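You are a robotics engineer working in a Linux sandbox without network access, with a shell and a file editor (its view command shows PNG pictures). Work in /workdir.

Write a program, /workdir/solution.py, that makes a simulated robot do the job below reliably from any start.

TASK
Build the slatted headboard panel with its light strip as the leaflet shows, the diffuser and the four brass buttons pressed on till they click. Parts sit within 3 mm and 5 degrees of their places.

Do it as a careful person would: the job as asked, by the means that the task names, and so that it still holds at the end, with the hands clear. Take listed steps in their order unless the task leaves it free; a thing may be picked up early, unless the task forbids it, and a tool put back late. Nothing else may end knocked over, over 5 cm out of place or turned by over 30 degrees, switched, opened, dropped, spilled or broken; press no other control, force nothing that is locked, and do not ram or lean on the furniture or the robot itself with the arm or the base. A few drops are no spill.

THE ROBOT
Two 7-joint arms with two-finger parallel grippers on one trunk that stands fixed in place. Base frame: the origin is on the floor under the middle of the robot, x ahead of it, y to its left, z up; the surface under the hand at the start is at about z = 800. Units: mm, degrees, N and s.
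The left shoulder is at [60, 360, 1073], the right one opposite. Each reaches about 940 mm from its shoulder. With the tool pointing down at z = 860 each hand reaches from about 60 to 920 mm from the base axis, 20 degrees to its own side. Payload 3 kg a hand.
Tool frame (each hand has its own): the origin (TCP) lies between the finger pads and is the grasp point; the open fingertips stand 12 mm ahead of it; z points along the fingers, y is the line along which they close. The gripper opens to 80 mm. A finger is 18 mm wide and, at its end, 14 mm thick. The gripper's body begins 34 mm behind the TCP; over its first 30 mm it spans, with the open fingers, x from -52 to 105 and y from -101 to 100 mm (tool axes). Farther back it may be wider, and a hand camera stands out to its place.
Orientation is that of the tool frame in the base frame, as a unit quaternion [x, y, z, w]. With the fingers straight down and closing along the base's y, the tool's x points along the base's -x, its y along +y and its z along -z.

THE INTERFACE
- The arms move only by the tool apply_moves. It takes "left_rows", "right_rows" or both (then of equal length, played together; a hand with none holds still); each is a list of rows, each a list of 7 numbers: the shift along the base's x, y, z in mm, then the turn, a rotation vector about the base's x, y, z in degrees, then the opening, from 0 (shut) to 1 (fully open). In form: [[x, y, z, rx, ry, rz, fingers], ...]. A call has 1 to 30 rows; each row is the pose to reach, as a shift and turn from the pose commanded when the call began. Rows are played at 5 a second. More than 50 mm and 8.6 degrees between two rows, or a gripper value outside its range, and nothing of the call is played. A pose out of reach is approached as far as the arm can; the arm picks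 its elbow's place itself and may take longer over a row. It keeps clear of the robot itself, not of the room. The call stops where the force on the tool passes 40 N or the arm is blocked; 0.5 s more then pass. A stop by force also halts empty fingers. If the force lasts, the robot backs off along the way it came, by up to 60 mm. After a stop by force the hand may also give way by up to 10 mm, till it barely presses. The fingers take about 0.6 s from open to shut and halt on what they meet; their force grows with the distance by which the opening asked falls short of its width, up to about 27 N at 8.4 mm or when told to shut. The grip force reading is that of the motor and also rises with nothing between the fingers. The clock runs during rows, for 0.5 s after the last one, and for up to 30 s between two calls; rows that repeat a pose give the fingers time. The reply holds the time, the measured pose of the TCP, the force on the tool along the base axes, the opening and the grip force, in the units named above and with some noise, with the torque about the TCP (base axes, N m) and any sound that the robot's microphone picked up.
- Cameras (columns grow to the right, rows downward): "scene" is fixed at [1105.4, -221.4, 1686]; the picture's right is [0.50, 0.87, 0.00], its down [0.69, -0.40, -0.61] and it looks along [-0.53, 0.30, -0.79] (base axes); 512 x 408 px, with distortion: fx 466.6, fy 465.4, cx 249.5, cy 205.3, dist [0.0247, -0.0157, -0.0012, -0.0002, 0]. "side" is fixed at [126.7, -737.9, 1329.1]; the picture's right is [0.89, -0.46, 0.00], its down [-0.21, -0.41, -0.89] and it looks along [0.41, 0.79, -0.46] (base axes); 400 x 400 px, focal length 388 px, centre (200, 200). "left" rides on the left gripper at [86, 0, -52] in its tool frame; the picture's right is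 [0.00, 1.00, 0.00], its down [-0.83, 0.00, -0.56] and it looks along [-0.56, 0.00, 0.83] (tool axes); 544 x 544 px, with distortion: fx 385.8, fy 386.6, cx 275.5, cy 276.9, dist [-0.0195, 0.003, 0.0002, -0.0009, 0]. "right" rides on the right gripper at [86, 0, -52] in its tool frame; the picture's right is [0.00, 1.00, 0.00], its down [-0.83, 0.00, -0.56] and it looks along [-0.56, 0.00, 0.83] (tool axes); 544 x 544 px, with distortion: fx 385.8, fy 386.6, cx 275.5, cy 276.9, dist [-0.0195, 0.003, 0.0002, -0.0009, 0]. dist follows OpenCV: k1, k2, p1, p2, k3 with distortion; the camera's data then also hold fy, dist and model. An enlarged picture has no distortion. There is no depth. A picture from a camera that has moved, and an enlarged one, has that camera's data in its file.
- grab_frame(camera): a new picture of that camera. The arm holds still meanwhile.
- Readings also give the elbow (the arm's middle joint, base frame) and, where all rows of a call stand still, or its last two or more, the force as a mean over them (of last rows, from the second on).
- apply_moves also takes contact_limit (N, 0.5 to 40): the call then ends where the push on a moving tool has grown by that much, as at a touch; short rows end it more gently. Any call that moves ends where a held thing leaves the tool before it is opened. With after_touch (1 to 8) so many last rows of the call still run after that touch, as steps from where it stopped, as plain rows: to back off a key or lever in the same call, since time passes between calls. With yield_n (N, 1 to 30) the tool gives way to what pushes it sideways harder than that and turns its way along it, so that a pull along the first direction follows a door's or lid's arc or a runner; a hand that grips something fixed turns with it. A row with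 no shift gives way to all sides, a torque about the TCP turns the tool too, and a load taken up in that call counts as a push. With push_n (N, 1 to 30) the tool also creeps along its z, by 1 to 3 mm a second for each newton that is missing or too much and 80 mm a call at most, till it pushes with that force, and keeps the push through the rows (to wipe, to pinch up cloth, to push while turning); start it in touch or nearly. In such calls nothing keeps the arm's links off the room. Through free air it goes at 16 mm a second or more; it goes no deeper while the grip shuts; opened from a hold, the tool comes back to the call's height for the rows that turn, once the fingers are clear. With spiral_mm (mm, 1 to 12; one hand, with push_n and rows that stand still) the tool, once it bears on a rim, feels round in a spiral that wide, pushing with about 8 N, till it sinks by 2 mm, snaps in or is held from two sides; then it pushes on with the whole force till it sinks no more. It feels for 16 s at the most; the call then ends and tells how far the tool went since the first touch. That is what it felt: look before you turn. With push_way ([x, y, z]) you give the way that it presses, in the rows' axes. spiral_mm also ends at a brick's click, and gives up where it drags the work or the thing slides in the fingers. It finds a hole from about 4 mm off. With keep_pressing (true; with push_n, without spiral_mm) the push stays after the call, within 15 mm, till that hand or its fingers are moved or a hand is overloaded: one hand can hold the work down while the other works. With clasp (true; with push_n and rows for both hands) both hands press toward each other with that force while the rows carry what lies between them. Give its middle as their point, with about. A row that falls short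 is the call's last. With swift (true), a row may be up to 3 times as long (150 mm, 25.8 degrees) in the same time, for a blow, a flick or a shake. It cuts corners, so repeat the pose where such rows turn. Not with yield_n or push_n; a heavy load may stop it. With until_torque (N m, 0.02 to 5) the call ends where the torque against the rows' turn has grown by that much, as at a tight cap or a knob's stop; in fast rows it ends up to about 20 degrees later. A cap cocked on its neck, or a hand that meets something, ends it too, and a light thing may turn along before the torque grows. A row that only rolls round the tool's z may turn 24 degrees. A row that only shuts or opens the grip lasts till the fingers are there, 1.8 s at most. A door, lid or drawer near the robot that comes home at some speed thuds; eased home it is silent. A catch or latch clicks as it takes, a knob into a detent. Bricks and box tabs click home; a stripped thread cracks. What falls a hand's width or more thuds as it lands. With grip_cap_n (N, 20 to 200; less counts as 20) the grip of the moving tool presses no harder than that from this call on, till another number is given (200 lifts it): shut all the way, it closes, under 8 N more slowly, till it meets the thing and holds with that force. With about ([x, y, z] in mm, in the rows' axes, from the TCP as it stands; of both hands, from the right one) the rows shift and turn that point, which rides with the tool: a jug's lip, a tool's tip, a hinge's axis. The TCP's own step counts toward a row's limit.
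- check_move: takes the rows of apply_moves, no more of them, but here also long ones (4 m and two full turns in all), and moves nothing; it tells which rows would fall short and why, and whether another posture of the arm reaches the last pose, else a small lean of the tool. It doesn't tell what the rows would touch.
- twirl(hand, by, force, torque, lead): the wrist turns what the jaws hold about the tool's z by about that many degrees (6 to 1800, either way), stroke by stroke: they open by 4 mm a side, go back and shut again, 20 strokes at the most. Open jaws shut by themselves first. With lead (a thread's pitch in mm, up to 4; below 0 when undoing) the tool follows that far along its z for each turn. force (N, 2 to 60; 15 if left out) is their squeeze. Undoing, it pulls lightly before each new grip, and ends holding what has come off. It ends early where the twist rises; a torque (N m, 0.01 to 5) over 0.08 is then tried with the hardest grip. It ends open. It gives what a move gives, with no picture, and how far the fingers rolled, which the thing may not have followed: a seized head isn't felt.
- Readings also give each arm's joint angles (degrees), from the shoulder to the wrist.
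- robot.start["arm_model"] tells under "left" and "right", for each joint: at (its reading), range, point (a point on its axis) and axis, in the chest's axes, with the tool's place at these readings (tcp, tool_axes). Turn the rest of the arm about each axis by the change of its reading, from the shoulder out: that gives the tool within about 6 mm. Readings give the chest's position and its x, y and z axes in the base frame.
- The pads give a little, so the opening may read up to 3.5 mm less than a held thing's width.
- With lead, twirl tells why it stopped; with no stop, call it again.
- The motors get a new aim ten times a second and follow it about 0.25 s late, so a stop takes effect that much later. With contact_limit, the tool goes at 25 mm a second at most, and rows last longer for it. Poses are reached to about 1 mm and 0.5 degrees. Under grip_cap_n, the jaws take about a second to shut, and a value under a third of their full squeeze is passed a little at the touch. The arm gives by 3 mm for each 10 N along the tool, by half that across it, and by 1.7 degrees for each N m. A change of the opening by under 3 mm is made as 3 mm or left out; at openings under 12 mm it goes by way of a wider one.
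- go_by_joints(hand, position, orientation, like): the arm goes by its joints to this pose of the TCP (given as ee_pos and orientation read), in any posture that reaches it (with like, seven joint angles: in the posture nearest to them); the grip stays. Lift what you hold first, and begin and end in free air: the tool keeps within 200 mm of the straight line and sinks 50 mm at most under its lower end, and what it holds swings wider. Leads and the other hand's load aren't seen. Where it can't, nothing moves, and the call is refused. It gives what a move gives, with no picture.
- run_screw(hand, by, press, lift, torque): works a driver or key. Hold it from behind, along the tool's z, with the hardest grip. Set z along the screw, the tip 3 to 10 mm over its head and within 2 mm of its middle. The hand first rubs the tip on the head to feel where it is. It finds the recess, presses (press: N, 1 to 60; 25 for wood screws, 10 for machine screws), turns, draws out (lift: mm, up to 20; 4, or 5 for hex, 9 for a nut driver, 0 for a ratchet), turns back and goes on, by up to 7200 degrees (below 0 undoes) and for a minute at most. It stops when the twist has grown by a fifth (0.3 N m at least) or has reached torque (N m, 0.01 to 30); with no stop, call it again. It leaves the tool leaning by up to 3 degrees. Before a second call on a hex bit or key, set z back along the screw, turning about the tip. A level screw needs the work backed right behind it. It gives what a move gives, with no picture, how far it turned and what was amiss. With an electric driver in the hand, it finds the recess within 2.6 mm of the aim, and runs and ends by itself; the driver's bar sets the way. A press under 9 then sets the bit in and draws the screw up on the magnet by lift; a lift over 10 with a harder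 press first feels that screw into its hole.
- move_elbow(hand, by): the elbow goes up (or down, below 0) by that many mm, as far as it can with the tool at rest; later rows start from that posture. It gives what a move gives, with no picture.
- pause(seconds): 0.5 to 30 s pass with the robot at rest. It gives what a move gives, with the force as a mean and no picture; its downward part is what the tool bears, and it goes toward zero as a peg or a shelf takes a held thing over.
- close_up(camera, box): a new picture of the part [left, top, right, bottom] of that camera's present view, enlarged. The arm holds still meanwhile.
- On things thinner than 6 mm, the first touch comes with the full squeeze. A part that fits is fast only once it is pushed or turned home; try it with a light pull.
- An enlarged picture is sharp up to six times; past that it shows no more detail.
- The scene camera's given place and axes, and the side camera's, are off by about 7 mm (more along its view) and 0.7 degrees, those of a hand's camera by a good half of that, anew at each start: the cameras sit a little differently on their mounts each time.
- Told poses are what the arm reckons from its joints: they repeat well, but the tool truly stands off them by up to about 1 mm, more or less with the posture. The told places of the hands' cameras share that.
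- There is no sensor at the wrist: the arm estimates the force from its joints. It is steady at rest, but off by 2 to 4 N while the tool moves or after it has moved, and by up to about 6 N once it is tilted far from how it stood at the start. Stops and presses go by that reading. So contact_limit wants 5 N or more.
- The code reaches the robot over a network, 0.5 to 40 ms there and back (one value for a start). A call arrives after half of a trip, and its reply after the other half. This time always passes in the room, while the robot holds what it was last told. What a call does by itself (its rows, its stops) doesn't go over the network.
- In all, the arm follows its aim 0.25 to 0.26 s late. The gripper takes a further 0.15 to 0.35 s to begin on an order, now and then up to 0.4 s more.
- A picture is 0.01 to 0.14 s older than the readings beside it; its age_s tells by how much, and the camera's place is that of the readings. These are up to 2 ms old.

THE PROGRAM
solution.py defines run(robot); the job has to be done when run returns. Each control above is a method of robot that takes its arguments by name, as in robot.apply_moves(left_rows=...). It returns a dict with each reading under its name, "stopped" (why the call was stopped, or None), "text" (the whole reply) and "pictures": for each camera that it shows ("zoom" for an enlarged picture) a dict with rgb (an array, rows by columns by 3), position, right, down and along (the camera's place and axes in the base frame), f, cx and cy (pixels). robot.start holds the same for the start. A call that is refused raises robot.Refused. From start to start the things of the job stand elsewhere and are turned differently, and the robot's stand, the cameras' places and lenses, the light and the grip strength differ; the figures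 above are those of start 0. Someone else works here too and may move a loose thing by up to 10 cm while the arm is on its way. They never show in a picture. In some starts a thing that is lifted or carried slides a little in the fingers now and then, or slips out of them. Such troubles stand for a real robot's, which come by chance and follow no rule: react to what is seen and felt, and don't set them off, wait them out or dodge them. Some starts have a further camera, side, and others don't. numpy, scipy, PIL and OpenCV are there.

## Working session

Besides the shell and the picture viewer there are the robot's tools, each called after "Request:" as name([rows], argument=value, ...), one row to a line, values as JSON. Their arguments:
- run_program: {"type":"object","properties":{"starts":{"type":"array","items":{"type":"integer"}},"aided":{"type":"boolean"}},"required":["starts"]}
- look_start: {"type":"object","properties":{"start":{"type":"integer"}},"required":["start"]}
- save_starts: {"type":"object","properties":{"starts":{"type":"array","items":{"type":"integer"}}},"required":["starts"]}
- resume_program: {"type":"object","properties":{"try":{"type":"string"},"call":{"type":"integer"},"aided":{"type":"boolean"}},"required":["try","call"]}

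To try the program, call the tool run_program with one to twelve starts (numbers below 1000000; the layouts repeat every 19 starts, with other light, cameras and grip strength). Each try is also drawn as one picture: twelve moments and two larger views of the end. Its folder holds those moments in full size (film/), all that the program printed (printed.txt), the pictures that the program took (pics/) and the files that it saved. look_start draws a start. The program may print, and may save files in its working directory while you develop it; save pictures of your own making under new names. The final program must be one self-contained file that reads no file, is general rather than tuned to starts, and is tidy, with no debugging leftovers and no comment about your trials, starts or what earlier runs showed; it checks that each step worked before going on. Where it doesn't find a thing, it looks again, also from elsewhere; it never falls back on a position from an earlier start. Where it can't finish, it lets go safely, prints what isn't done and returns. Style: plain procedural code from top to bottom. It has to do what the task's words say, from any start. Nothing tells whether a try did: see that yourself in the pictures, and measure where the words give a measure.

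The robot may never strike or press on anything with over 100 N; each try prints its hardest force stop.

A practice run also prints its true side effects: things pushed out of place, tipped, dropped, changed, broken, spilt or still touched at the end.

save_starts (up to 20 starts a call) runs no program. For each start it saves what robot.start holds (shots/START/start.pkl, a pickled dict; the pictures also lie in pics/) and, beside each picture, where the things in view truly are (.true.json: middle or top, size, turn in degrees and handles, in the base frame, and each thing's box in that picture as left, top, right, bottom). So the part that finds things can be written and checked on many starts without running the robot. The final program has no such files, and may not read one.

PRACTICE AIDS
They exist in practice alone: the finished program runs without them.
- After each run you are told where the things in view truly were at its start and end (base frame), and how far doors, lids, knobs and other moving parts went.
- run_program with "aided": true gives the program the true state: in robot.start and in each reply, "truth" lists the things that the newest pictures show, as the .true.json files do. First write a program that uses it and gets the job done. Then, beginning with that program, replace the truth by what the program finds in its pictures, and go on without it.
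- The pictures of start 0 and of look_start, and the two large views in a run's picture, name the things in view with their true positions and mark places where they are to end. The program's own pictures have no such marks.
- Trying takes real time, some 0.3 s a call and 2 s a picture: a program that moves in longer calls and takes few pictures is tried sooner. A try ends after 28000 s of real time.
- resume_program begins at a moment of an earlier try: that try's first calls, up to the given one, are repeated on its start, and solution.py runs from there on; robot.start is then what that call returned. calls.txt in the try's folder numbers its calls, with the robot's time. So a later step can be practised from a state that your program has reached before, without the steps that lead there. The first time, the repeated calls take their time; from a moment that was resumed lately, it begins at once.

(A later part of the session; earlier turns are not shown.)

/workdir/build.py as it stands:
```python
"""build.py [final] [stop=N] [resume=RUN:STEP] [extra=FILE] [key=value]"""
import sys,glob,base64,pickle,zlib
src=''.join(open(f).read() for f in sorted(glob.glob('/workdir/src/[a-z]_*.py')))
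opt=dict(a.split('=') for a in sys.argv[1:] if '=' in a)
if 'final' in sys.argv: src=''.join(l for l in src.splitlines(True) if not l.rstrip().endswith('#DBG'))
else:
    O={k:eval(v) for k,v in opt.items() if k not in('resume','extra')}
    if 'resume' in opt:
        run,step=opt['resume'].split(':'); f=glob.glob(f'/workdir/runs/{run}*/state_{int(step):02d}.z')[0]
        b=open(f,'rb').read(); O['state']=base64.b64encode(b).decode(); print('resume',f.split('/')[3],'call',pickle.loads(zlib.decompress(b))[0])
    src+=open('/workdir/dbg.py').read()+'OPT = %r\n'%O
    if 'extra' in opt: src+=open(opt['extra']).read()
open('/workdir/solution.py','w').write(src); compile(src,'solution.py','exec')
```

```bash
cd /workdir && cat src/k_seat.py src/z_run.py; cat dbg.py summ.py
```

```text
# ---------------------------------------------------------------- seating the parts
# For each kind: how far above its seat it first meets what takes it, and how far above its seat it may be let go.

ENTRY = {'batten': 14, 'channel': 15, 'strip': 5.5, 'diffuser': 6, 'oak slat': 15, 'walnut slat': 15, 'rail': 48, 'button': 10}
RELEASE = {**{kind: 2.6 for kind in ENTRY}, 'button': 4.75}
RAIL_STOP = 11  # the slats stop the fingers this high; from there a rail slides down its dowels
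CLICKING = ('diffuser', 'button')


def find_assembly(views, part):
    """Where the panel, with all that is seated on it, lies in these views."""
    SHAPES['assembly'] = assembly_shape([other for other in STATE['parts'] if other['placed'] and other is not part])
    pose = fit_pose(views, 'assembly', np.eye(4), (2, 2, 0.5, 0.1, 0.1, 0.2), [part])
    dbg('  assembly', (pose @ part['pose'] - part['pose'])[:3, 3], heading(pose[:, 0]), share(support(views, 'assembly', pose, [part])[0]))  #DBG
    return pose if share(support(views, 'assembly', pose, [part])[0]) > 0.4 else np.eye(4)


def hover(hand, part, pose):
    """Brings the held part down to this pose as exactly as the arm can. Returns whether the way was free."""
    tool = pose @ inverse(part['hold'])
    move(hand, [shift(z=height_over(hand, part, pose)) @ tool])
    if not move(hand, [shift(z=1.5) @ tool], 5, contact_limit=9):
        return False
    for rise in (0, 1.5, 0):
        move(hand, [shift(z=rise) @ tool], 15)
        miss = (tool_pose(hand) @ part['hold'] - pose)[:2, 3]
        if length(miss) < 0.4:
            break
    dbg('  hover miss', miss)  #DBG
    return True


def feel_in(hand, part, goal, radius):
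    """Feels round for the seat with a light push, then eases back to its middle."""
    play(hand, [STATE['aim'][hand]] * 2, push_n=8, spiral_mm=radius, push_way=[0, 0, -1])
    STATE['aim'][hand] = tool_pose(hand)
    dbg('  FELT', (tool_pose(hand) @ part['hold'] - goal)[:3, 3], reading(hand, 'force'), [l[-30:] for l in dbg_text() if 'since' in l])  #DBG
    miss = goal - STATE['aim'][hand] @ part['hold']
    move(hand, [shift(*miss[:2, 3]) @ STATE['aim'][hand]], 1, contact_limit=15)


def suits_seat(hand, part):
    """Whether the part is held by its sides from above, near its middle, and not too deep for its seat."""
    kind, tool, size = part['kind'], inverse(part['hold']), SHAPES[part['kind']]['size']
    depth = size[2] / 2 - apply(tool, [(-9, 0, 12), (9, 0, 12)])[:, 2].min()
    return (-4 < reading(hand, 'finger_gap') - size[1] < 2 and tilt_of(DOWN @ part['hold']) < 42
            and abs(tool[2, 1]) < 0.12 and abs(tool[0, 3]) < 62 and depth < GRASPS[kind][0][0] + 3)


def seat_part(hand, part, seat):
    """Puts the held part into its seat and lets go. Returns whether it was let go there."""
    kind = part['kind']
    for radius in (2, 3, 4):
        view = carry(hand, part, shift(z=ENTRY[kind] + 22) @ seat) and measure_hold(hand, part)
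        if view and kind in ('channel', 'oak slat', 'walnut slat'):
            part['hold'] = inverse(view['tool']) @ likelier_way_up([view], kind, part['pose'])
        if view and not suits_seat(hand, part): dbg('  UNSUITED', tilt_of(DOWN @ part['hold']), part['hold'][:3, 3], reading(hand, 'finger_gap'))  #DBG
        if not view or not suits_seat(hand, part):
            return False
        found = np.eye(4) if kind == 'button' else find_assembly([view], part)
        aim = shift(*(found @ seat - seat)[:2, 3]) @ seat @ turn(z=heading(found[:, 0]))
        aim = dbg_offset(aim, kind, radius - 2)  #DBG
        goal = shift(z=RAIL_STOP * (kind == 'rail')) @ aim
        if hover(hand, part, shift(z=ENTRY[kind] + 2.5) @ aim) and lower(hand, part, goal, 12) > RELEASE[kind]:
            if is_held(hand, part) and height_over(hand, part, aim) < ENTRY[kind] + 3:
                feel_in(hand, part, goal, radius)
        if not still_held(hand, part):
            return False
        if height_over(hand, part, goal) < RELEASE[kind]:
            let_go(hand, part, 3.5)
            part['pose'] = seat
            return True
        dbg('  NOT IN', height_over(hand, part, goal))  #DBG
        if not lift(hand, part, ENTRY[kind] + 22 - height_over(hand, part, aim)):
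            break
    return False


def press(point, limits):
    """Presses on the point with shut fingers, harder each time, till a click is heard."""
    clicks, options = STATE['clicks'], fingertip_poses([point + [0, 0, 15]], obstacles())
    if not options:
        return
    hand, tool = min(options, key=lambda pair: 200 * (pair[0] != STATE['hand']) + apart(pair[1], STATE['aim'][pair[0]])[1])
    tool = shift(z=-15) @ tool
    if touch_down(hand, tool):
        for limit in limits:
            if STATE['clicks'] == clicks:
                move(hand, [shift(z=-14) @ tool], 2, contact_limit=limit)
                dbg('  press', limit, tool_pose(hand)[2, 3] - 12 - point[2], reading(hand, 'force'))  #DBG
        back_off(hand)


def off_seat(kind, pose, seat):
    """How far the corners of a part in this pose lie from where they belong: sideways, and in all."""
    if kind == 'button':
        corners, seats = np.array([(0, 0, -7.5), (0, 0, 7.5)]), [seat]
    else:
        corners, seats = lattice(*[(-0.5, 0.5)] * 3) * SHAPES[kind]['size'], equal_poses(kind, seat)
    misses = [apply(pose, corners) - apply(each, corners) for each in seats]
    return min((length(miss[:, :2]).max(), length(miss).max()) for miss in misses)


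def check_seated(part, seat):
    """Looks at a part that is about in its seat. Returns whether it sits there."""
    kind = part['kind']
    distance = max(0.9 * SHAPES[kind]['size'][0] + 60, 150)
    views = look(looking_hand(seat[:3, 3]), seat[:3, 3], [(distance, -40, 28), (distance, 40, 28)])
    assembly, others = find_assembly(views, part), neighbours(part)
    dbg_check(views, part, seat)  #DBG
    views, part['clarity'] = edge_views(kind, views), 0.0
    for start, nod in ((seat, 0.6), (shift(z=4) @ seat, 3)):
        pose = fit_pose(views, kind, assembly @ start, (1.5, 1, 1.5 + nod, 1, nod, 0.5 * (kind != 'button')), others)
        merit = share(support(views, kind, pose, others)[0])
        if merit > part['clarity'] + 0.05:
            part['pose'], part['clarity'] = inverse(assembly) @ pose, merit
    dbg('  seated', kind, (part['pose'] - seat)[:3, 3], turn_vector(part['pose'] @ inverse(seat)), part['clarity'], off_seat(kind, part['pose'], seat)[1])  #DBG
    return part['clarity'] > 0.55 and off_seat(kind, part['pose'], seat)[1] < 3.3


def press_home(part, seat, clicks):
    """Presses on a part that has yet to click, or doesn't sit right. Returns whether it is home."""
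    kind = part['kind']
    top = apply(seat, [0, -5 * (kind == 'rail'), SHAPES[kind]['size'][2] / 2])
    for limits in ((16, 26), (26, 34)) if kind in CLICKING else ((), (12,)):
        if limits and STATE['clicks'] == clicks:
            press(top, limits)
        if kind in CLICKING and STATE['clicks'] > clicks:
            return True
        if check_seated(part, seat) and kind not in CLICKING:
            return True
        if part['clarity'] < 0.55 or off_seat(kind, part['pose'], seat)[0] > 3.5:
            break
    return False


def bring(part, seat):
    """Takes a part to its seat, or else nearer to being seated. Returns whether it was let go in the seat."""
    kind, grasp = part['kind'], plan_pick(part, seat)
    if grasp is None or len(part['misses']) % 4 == 3:
        make_room(part, seat)
        return False
    if not pick(part, grasp):
        return False
    for _ in range(2 * (kind != 'button' and length(part['hold'][:2, 3]) > 40)):
        if is_upright(kind, DOWN @ part['hold']) or not hand_over(STATE['hand'], part):
            break
    hand = STATE['hand']
    if is_held(hand, part) and suits_seat(hand, part):
        goal = best_goal(hand, part['hold'], equal_poses(kind, seat), part['width'], seat_maps(part))[0]
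        if goal is not None and seat_part(hand, part, goal):
            return True
        if goal is not None and is_held(hand, part):
            put_aside(hand, part, seat)
            scan((0, 0), 360)
    if 'width' in part and still_held(hand, part):
        put_aside(hand, part, seat)
    return False


def clear_panel(kind, seat):
    """Takes stray parts of other kinds off the panel."""
    for stray in loose_parts():
        if stray['kind'] != kind and over_panel(stray['pose'][:3, 3]):
            part = inspect(stray)
            if part and over_panel(part['pose'][:3, 3]):
                move_aside(part, seat)


def install(kind, seat):
    """Finds a part of this kind and puts it into the seat. Returns whether it sits there."""
    clicks, pressed = STATE['clicks'], False
    for _ in range(16):
        clear_panel(kind, seat)
        part = locate(kind, seat)
        if part is None:
            return False
        fell_in = not pressed and is_upright(kind, part['pose']) and off_seat(kind, part['pose'], seat)[0] < 3
        pressed = fell_in or bring(part, seat)
        if pressed and press_home(part, seat, clicks):
            part.update(pose=seat, placed=True)
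            return True
    return False


# ---------------------------------------------------------------- the job, in the leaflet's order

STEPS = ([('batten', shift(x, 0, 10) @ turn(z=90)) for x in (45, -45)]
         + [('channel', shift(z=14.2)), ('strip', shift(z=23.8)), ('diffuser', shift(z=28.3))]
         + [('oak slat', shift(0, notch * NOTCH_PITCH, 18.7)) for notch in (-3, -1, 1, 3)]
         + [('walnut slat', shift(0, notch * NOTCH_PITCH, 18.7)) for notch in (-2, 2)]
         + [('rail', shift(88 * way, 0, 19) @ turn(z=90 * way)) for way in (1, -1)]
         + [('button', shift(x, y, 45.5)) for x, y in TALL_DOWELS])
COVERED = ('channel', 'strip')


def begin(robot):
    STATE.update({'robot': robot, 'reply': robot.start, 'hand': 'left', 'clicks': 0, 'tint': {},
                  'fixed': [], 'screens': [], 'parts': [], 'clutter': np.full(MAP_CELLS, TABLE_LEVEL, np.float32),
                  'frame': {hand: np.eye(4) for hand in HANDS}, 'mount': {hand: np.eye(4) for hand in HANDS},
                  'opening': {hand: 80 for hand in HANDS}})
    STATE['aim'] = {hand: tool_pose(hand) for hand in HANDS}


def unseen_parts():
    """A last look over the work. Returns the kinds of the seated parts that it doesn't show in their seats."""
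    views = look(STATE['hand'], (0, 0, 30), [(330, -40, 22), (330, 40, 22)])
    unseen = []
    for part in STATE['parts']:
        values = refit(views, part)[1] if part['placed'] and part['kind'] not in COVERED else ()
        dbg('  last look', part['kind'], len(values), share(np.array(values)))  #DBG
        if len(values) > 25 and values.mean() < 0.3:
            unseen.append(part['kind'])
    return unseen


def clear_hands():
    """Sets down what a hand still holds, and takes both hands out of the way."""
    for hand in (STATE['hand'], other_hand(STATE['hand'])):
        with suppress(STATE['robot'].Refused):
            STATE['aim'][hand] = tool_pose(hand)
            for part in loose_parts():
                if hand == STATE['hand'] and is_held(hand, part):
                    put_aside(hand, part, np.eye(4))
            park(hand)


def run(robot):
    begin(robot)
    left_to_do, unseen = list(STEPS), []
    first = dbg_resume(); del left_to_do[:first or 0]  #DBG
    try:
        if survey():
            while left_to_do:
                if dbg_checkpoint(len(STEPS) - len(left_to_do)): return  #DBG
                if not install(*left_to_do[0]):
                    break
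                del left_to_do[0]
            unseen = unseen_parts()
    except robot.Refused as refusal:
        print('The robot refused a move:', refusal)
    clear_hands()
    dbg_checkpoint(len(STEPS) - len(left_to_do), True)  #DBG
    if left_to_do or unseen:
        print('Not done:', ', '.join(unseen + [kind for kind, _ in left_to_do]))


# ---- development aids
import pickle, base64, zlib, time
np.set_printoptions(precision=2, suppress=True, linewidth=220)
CALLS = [0]
def dbg(*a):
    line = ' '.join(['[%d]' % CALLS[0]] + [str(round(float(x), 2) if isinstance(x, (float, np.floating)) else x) for x in a])
    open('log.txt', 'a').write(line + '\n')
def dbg_text():
    return [l for l in STATE['reply']['text'].split('\n') if not l.startswith(('left_', 'right_', 'chest', 'time_s')) and 'joints allow' not in l]
def dbg_reply(hand, options):
    extra = [l for l in STATE['reply']['text'].split('\n') if 'heard' in l.lower()]
    if extra: dbg('  SOUND', extra)
    if STATE['reply']['stopped']: open('stops.txt', 'a').write('%d %s %s\n' % (CALLS[0], options, STATE['reply']['stopped']))
    open('joints.txt', 'a').write('%d %s %s %s\n' % (CALLS[0], hand, ' '.join('%.0f' % a for a in reading(hand, 'joint angles')), ' '.join('%.0f' % a for a in tool_pose(hand)[:3, 3])))
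def dbg_part(tag, p):
    dbg(tag, p['kind'], p['pose'][:3, 3].round(1), 'yaw %.1f tilt %.1f clarity %.2f' % (heading(p['pose'][:, 0]), tilt_of(p['pose']), p['clarity']))
def dbg_parts(tag):
    now = ['%s(%d,%d,%d|%.2f)' % (p['kind'][:3], *p['pose'][:3, 3], p['clarity']) for p in STATE['parts'] if not p['placed']]
    dbg(tag, len(now), ' '.join(n for n in now if n not in STATE.get('listed', ()))); STATE['listed'] = now
def dbg_offset(aim, kind, attempt):
    o = OPT.get('offset', {}).get(kind)
    return aim @ shift(o[0], o[1]) @ turn(z=o[2]) if o and attempt == 0 else aim
def dbg_save(tag, **k):
    open('%s_%04d.pkl' % (tag, CALLS[0]), 'wb').write(pickle.dumps({'parts': STATE['parts'], **k}))
def dbg_hover(view, part, pose):
    dbg_save('hover', part=part, pose=pose, views=[view['call']])
def dbg_check(views, part, seat):
    dbg_save('check', part=part, seat=seat, views=[v['call'] for v in views])
_snap = snap
def snap(hand):
    view = _snap(hand)
    view['call'] = CALLS[0]
    rgb = STATE['reply']['pictures'][hand]['rgb']
    open('view_%04d.pkl' % CALLS[0], 'wb').write(pickle.dumps({**{k: v for k, v in view.items() if k != 'image'}, 'sum': int(rgb[::7, ::7].sum()), 'tint': STATE['tint']}))
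    return view
_survey = survey
def survey():
    return 'state' in OPT or _survey()
class Counting:
    def __init__(s, r): s.r = r; s.start = r.start; s.Refused = r.Refused
    def __getattr__(s, n):
        f = getattr(s.r, n)
        def g(**k):
            CALLS[0] += 1
            return f(**k)
        return g
def dbg_checkpoint(index, end=False):
    d = {k: v for k, v in STATE.items() if k not in ('robot', 'dbg')}
    d['reply'] = {k: v for k, v in d['reply'].items() if k not in ('pictures', 'truth')}
    open('state_%02d.z' % (99 if end else index), 'wb').write(zlib.compress(pickle.dumps((CALLS[0], index, d))))
    STATE['step'] = index
    dbg('==== step', index, STEPS[index][0] if index < len(STEPS) else 'end', 'cpu %.0f' % time.process_time())
    return index >= OPT.get('stop', 99)
def dbg_resume():
    STATE['robot'] = Counting(STATE['robot'])
    if 'state' not in OPT: return None
    CALLS[0], index, d = pickle.loads(zlib.decompress(base64.b64decode(OPT['state'])))
    STATE.update(d)
    if 'at' in OPT:
        CALLS[0] = OPT['at']; STATE['reply'] = STATE['robot'].start; STATE['aim'] = {h: tool_pose(h) for h in HANDS}
        STATE['hand'] = min(HANDS, key=lambda h: length(tool_pose(h)[:2, 3]))
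    return index
import glob,sys,re
for d in sorted(glob.glob(f'/workdir/runs/{sys.argv[1]}*')):
    L=open(d+'/log.txt').read().split('\n'); step=''
    print('==',d.split('/')[-1],'layout',int(d.split('start')[-1])%19,'|',[l for l in L if '====' in l][-1],'|',open(d+'/printed.txt').read()[-400:].strip())
    n=0
    for l in L:
        if '====' in l: step=l.split()[3]
        m=re.search(r'seated .* ([\d.]+) ([\d.]+)$',l)
        bad=m and (float(m.group(1))<0.6 or float(m.group(2))>2.5)
        m=re.search(r'last look [a-z ]+ (\d+) ([\d.]+)',l)
        bad=bad or m and int(m.group(1))>25 and float(m.group(2))<0.45
        if bad or re.search(r'MAKE ROOM|SLIDE|slid|SHORT|LOST|GONE|FAILED|NOT |NO |FELT|POOR|aside|DROP|support 0\.[0-4]|cost [3-9]\d\.',l):
            n+=1
            if n<=int(sys.argv[2]) if len(sys.argv)>2 else 14: print('  s'+step,re.sub(r'\s+',' ',l)[:150])
```

```bash
cd /workdir && cp -r src v/src_027 && for f in src/*.py; do awk -v f=$f 'length($0)>120 && $0 !~ /#DBG$/ {print f":"NR": "length($0)": "$0}' $f; done; cat ed.py
cat > unused.py <<'E'
import ast,sys,re
s=open('/workdir/solution.py').read(); t=ast.parse(s)
names=[n.id for n in ast.walk(t) if isinstance(n,ast.Name) and isinstance(n.ctx,ast.Load)]+[n.value.id for n in ast.walk(t) if isinstance(n,ast.Attribute) and isinstance(n.value,ast.Name)]
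import builtins
top=set()
for n in t.body:
    if isinstance(n,ast.FunctionDef): top.add(n.name)
    elif isinstance(n,ast.Assign):
        for x in n.targets:
            for y in ast.walk(x):
                if isinstance(y,ast.Name): top.add(y.id)
    elif isinstance(n,(ast.Import,ast.ImportFrom)):
        for a in n.names: top.add(a.asname or a.name)
print('unused top',[x for x in top if x not in names])
for f in [n for n in t.body if isinstance(n,ast.FunctionDef)]:
    st={n.id for n in ast.walk(f) if isinstance(n,ast.Name) and isinstance(n.ctx,ast.Store)}|{a.arg for n in ast.walk(f) if isinstance(n,ast.arguments) for a in n.args+([n.kwarg] if n.kwarg else [])+([n.vararg] if n.vararg else [])}|{n.name for n in ast.walk(f) if isinstance(n,(ast.FunctionDef,ast.ExceptHandler)) and n is not f}
    ld={n.id for n in ast.walk(f) if isinstance(n,ast.Name) and isinstance(n.ctx,ast.Load)}
    u=st-ld-{'_',None}; m=ld-st-top-set(dir(builtins)); sh=(st&top)
    if u or m or sh: print(f.name,'unused',u,'missing',m,'shadows',sh)
E
python build.py final && python unused.py
```

```text
src/b_shapes.py:116: 123:     return make_shape((56, 56, 260), [circle(0, 0, z, radius, 12 + int(1.5 * radius)) for z, radius in rims], boxes, posts)
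src/c_fit.py:22: 123:     bent = [x * scale + 2 * p1 * x * y + p2 * (square + 2 * x * x), y * scale + p1 * (square + 2 * y * y) + 2 * p2 * x * y]
src/d_panel.py:15: 121:         rims = [np.roll(long_rim, way * 37, 0) for way in (-1, 1)] + [np.roll(short_rim, way * 52, 1) for way in (-1, 1)]
src/d_panel.py:31: 122:     spread = np.array([6, 6, 6, 0.6, 0.6, 0.6, 20, 20, 5, 0.02, 0.02, 3] + [0.3, 0.3, 0.3, 0.04, 0.04, 0.04] * len(views))
src/d_panel.py:44: 124:                                 - trace['spots']) * trace['normal']).sum(1) for index, trace in enumerate(traces)]) - offset
src/e_find.py:48: 125:     x, y = (np.indices(window.shape).T + [rows.min(), columns.min()]).T * CELL + (MAP_CORNER - corners[0, :2])[:, None, None]
src/e_find.py:183: 131:     match = np.hstack([likeness(shade_of(view, colours), kind) for view, colours in zip(views, colours_at(views, points, others))])
src/e_find.py:203: 125:     """Fits a bar free of the floor, rolled about its upper face. Keeps the given pose unless the new one is much clearer."""
src/e_find.py:233: 125:     axis = apply(inverse(b['pose']) @ a['pose'], lattice(np.linspace(-0.45, 0.45, 15), [0], [0]) * SHAPES[a['kind']]['size'])
src/e_find.py:240: 125:     return {**make_thing(kind, pose), 'colour': colour, 'clarity': clarity(views, kind, pose, others) * min(colour + 0.3, 1)}
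src/e_find.py:255: 129:                     explained = any(other['clarity'] > 0.8 and overlap(make_thing(kind, pose), other) > 0.6 for other in guesses)
src/f_buttons.py:4: 132:     return (np.clip((yellow - 0.45) / 0.2, 0, 1) * np.clip((yellow - 2 * red + 0.08) / 0.12, 0, 1) * (red > 0.1)).astype(np.float32)
src/f_buttons.py:63: 122:             shades = np.vstack([shade_of(view, colours) for view, colours in zip(views, colours_at(views, core, others))])
src/g_arm.py:14: 124:                  for shifts in ((0, 0, 0), (0, -90, 0), (0, 70, 0), (-80, 0, 0), (0, 0, -80), (-80, 0, -80), (0, -180, 0))),
src/g_arm.py:187: 123:         like = [-SIDE[hand] * float(heading(from_shoulder(hand, level[:3, 3]))), 10, 0, joints[3], 0, joints[5], joints[6]]
src/g_arm.py:244: 130:         screened = any(behind(np.array([point]), apply(tool, CAMERA_PLACE), screen['pose'], SHAPES[screen['kind']]['boxes'], 4)[0]
src/h_survey.py:49: 140:             STATE['tint'][hand] = board_colour([{**view, **{key: inverse(panel) @ view[key] for key in ('eye', 'tool')}} for view in views])
src/h_survey.py:66: 122:     return cv2.erode(np.where(np.max(matches, 0) > np.maximum(rivals + 0.2, 0.65), heights, TABLE_LEVEL), np.ones((2, 2)))
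src/h_survey.py:73: 122:         image, points, seen = top_view(view, (*middle, TABLE_LEVEL + rise), half, CELL, STATE['screens'] + STATE['parts'])
src/h_survey.py:134: 136:     hints = [part for part in loose_parts() if part['clarity'] <= SURE and part['kind'] != 'button' and over_panel(part['pose'][:3, 3])]
src/h_survey.py:177: 128:         measure_screen(look(hand, apply(nose['pose'], [0, 0, 60]), [(300, -35, 30), (300, 35, 30)]), nose, (4, 15, 20, 2, 0, 0))
src/h_survey.py:234: 126:     return length(place - seat[:3, 3]) - 2000 * over_panel(place) + 1000 * (part['clarity'] < 0.6) + 100 * len(part['misses'])
src/i_plan.py:97: 131:     return obstacles([part] + [other for other in STATE['parts'] if other['placed'] and other['kind'] not in ('batten', 'button')])
src/i_plan.py:123: 133:         options.sort(key=lambda grasp: grasp['cost'] + 3 * min(tilt_of(turn(y=pitch) @ DOWN @ grasp['hold']) for pitch in (-25, 48)))
src/i_plan.py:157: 128:     return [(hand, tool) for hand in HANDS for tool in tools if reach(hand, tool) > 15 and clearance(maps, hand, tool, gap) > 0]
src/i_plan.py:197: 121:     """The same for a push on the part's top edge: toward upright or toward the open, and after each miss another way."""
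src/i_plan.py:214: 127:     around = lattice(np.arange(-size[0] / 2 - 14, size[0] / 2 + 15, 4), np.arange(-size[1] / 2 - 18, size[1] / 2 + 19, 4), [0])
src/i_plan.py:243: 127:     attitudes = sorted((turn(y=pitch) @ shift(*-in_hand[:3, 3]) @ in_hand for pitch in TIPPING_PITCHES + PITCHES), key=tilt_of)
src/i_plan.py:244: 137:     return [[shift(*place[:2, 3], BOARD_LEVEL + 12) @ turn(z=yaw) @ attitude for yaw in range(0, 360, 30)] for attitude in attitudes[:3]]
src/j_handle.py:154: 122:         goals = (best_goal(hand, part['hold'], group, part['width'] + 8, maps)[0] for group in resting_goals(part, place))
src/j_handle.py:222: 128:     goal = max((sides[giver] @ turn(z=yaw) @ roll for yaw in (0, 180)), key=lambda pose: (pose[:3, 2] - 0.1 * pose[:3, 1]) @ up)
src/j_handle.py:230: 122:     passed = travel(taker, shift(*200 * up) @ tool) and move(taker, [shift(*HOVER * up) @ tool], 25) and take(part, grasp)
src/k_seat.py:4: 127: ENTRY = {'batten': 14, 'channel': 15, 'strip': 5.5, 'diffuser': 6, 'oak slat': 15, 'walnut slat': 15, 'rail': 48, 'button': 10}
src/k_seat.py:84: 123:     hand, tool = min(options, key=lambda pair: 200 * (pair[0] != STATE['hand']) + apart(pair[1], STATE['aim'][pair[0]])[1])
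def sub(f,a,b,n=1):
    s=open('/workdir/src/'+f).read(); assert s.count(a)>=1,(f,a); open('/workdir/src/'+f,'w').write(s.replace(a,b) if n==0 else s.replace(a,b,n))
def func(f,name,new):
    """replace a top-level function"""
    import re
    s=open('/workdir/src/'+f).read(); i=s.index('def '+name+'('); m=re.search(r'\n\n\n(?=\S)|\n*\Z',s[i:]); j=i+m.start()
    open('/workdir/src/'+f,'w').write(s[:i]+new.strip('\n')+s[j:])
unused top ['run']
trace_edges unused set() missing set() shadows {'reach'}
nearest_crests unused set() missing set() shadows {'reach'}
traces_of unused set() missing set() shadows {'reach'}
polish_pose unused set() missing set() shadows {'reach'}
calibrate unused set() missing set() shadows {'reach'}
play unused set() missing set() shadows {'line'}
grasps unused set() missing set() shadows {'play'}
hold_spread unused set() missing set() shadows {'slide'}
let_go unused set() missing set() shadows {'play'}
measure_hold unused set() missing set() shadows {'slide'}
```

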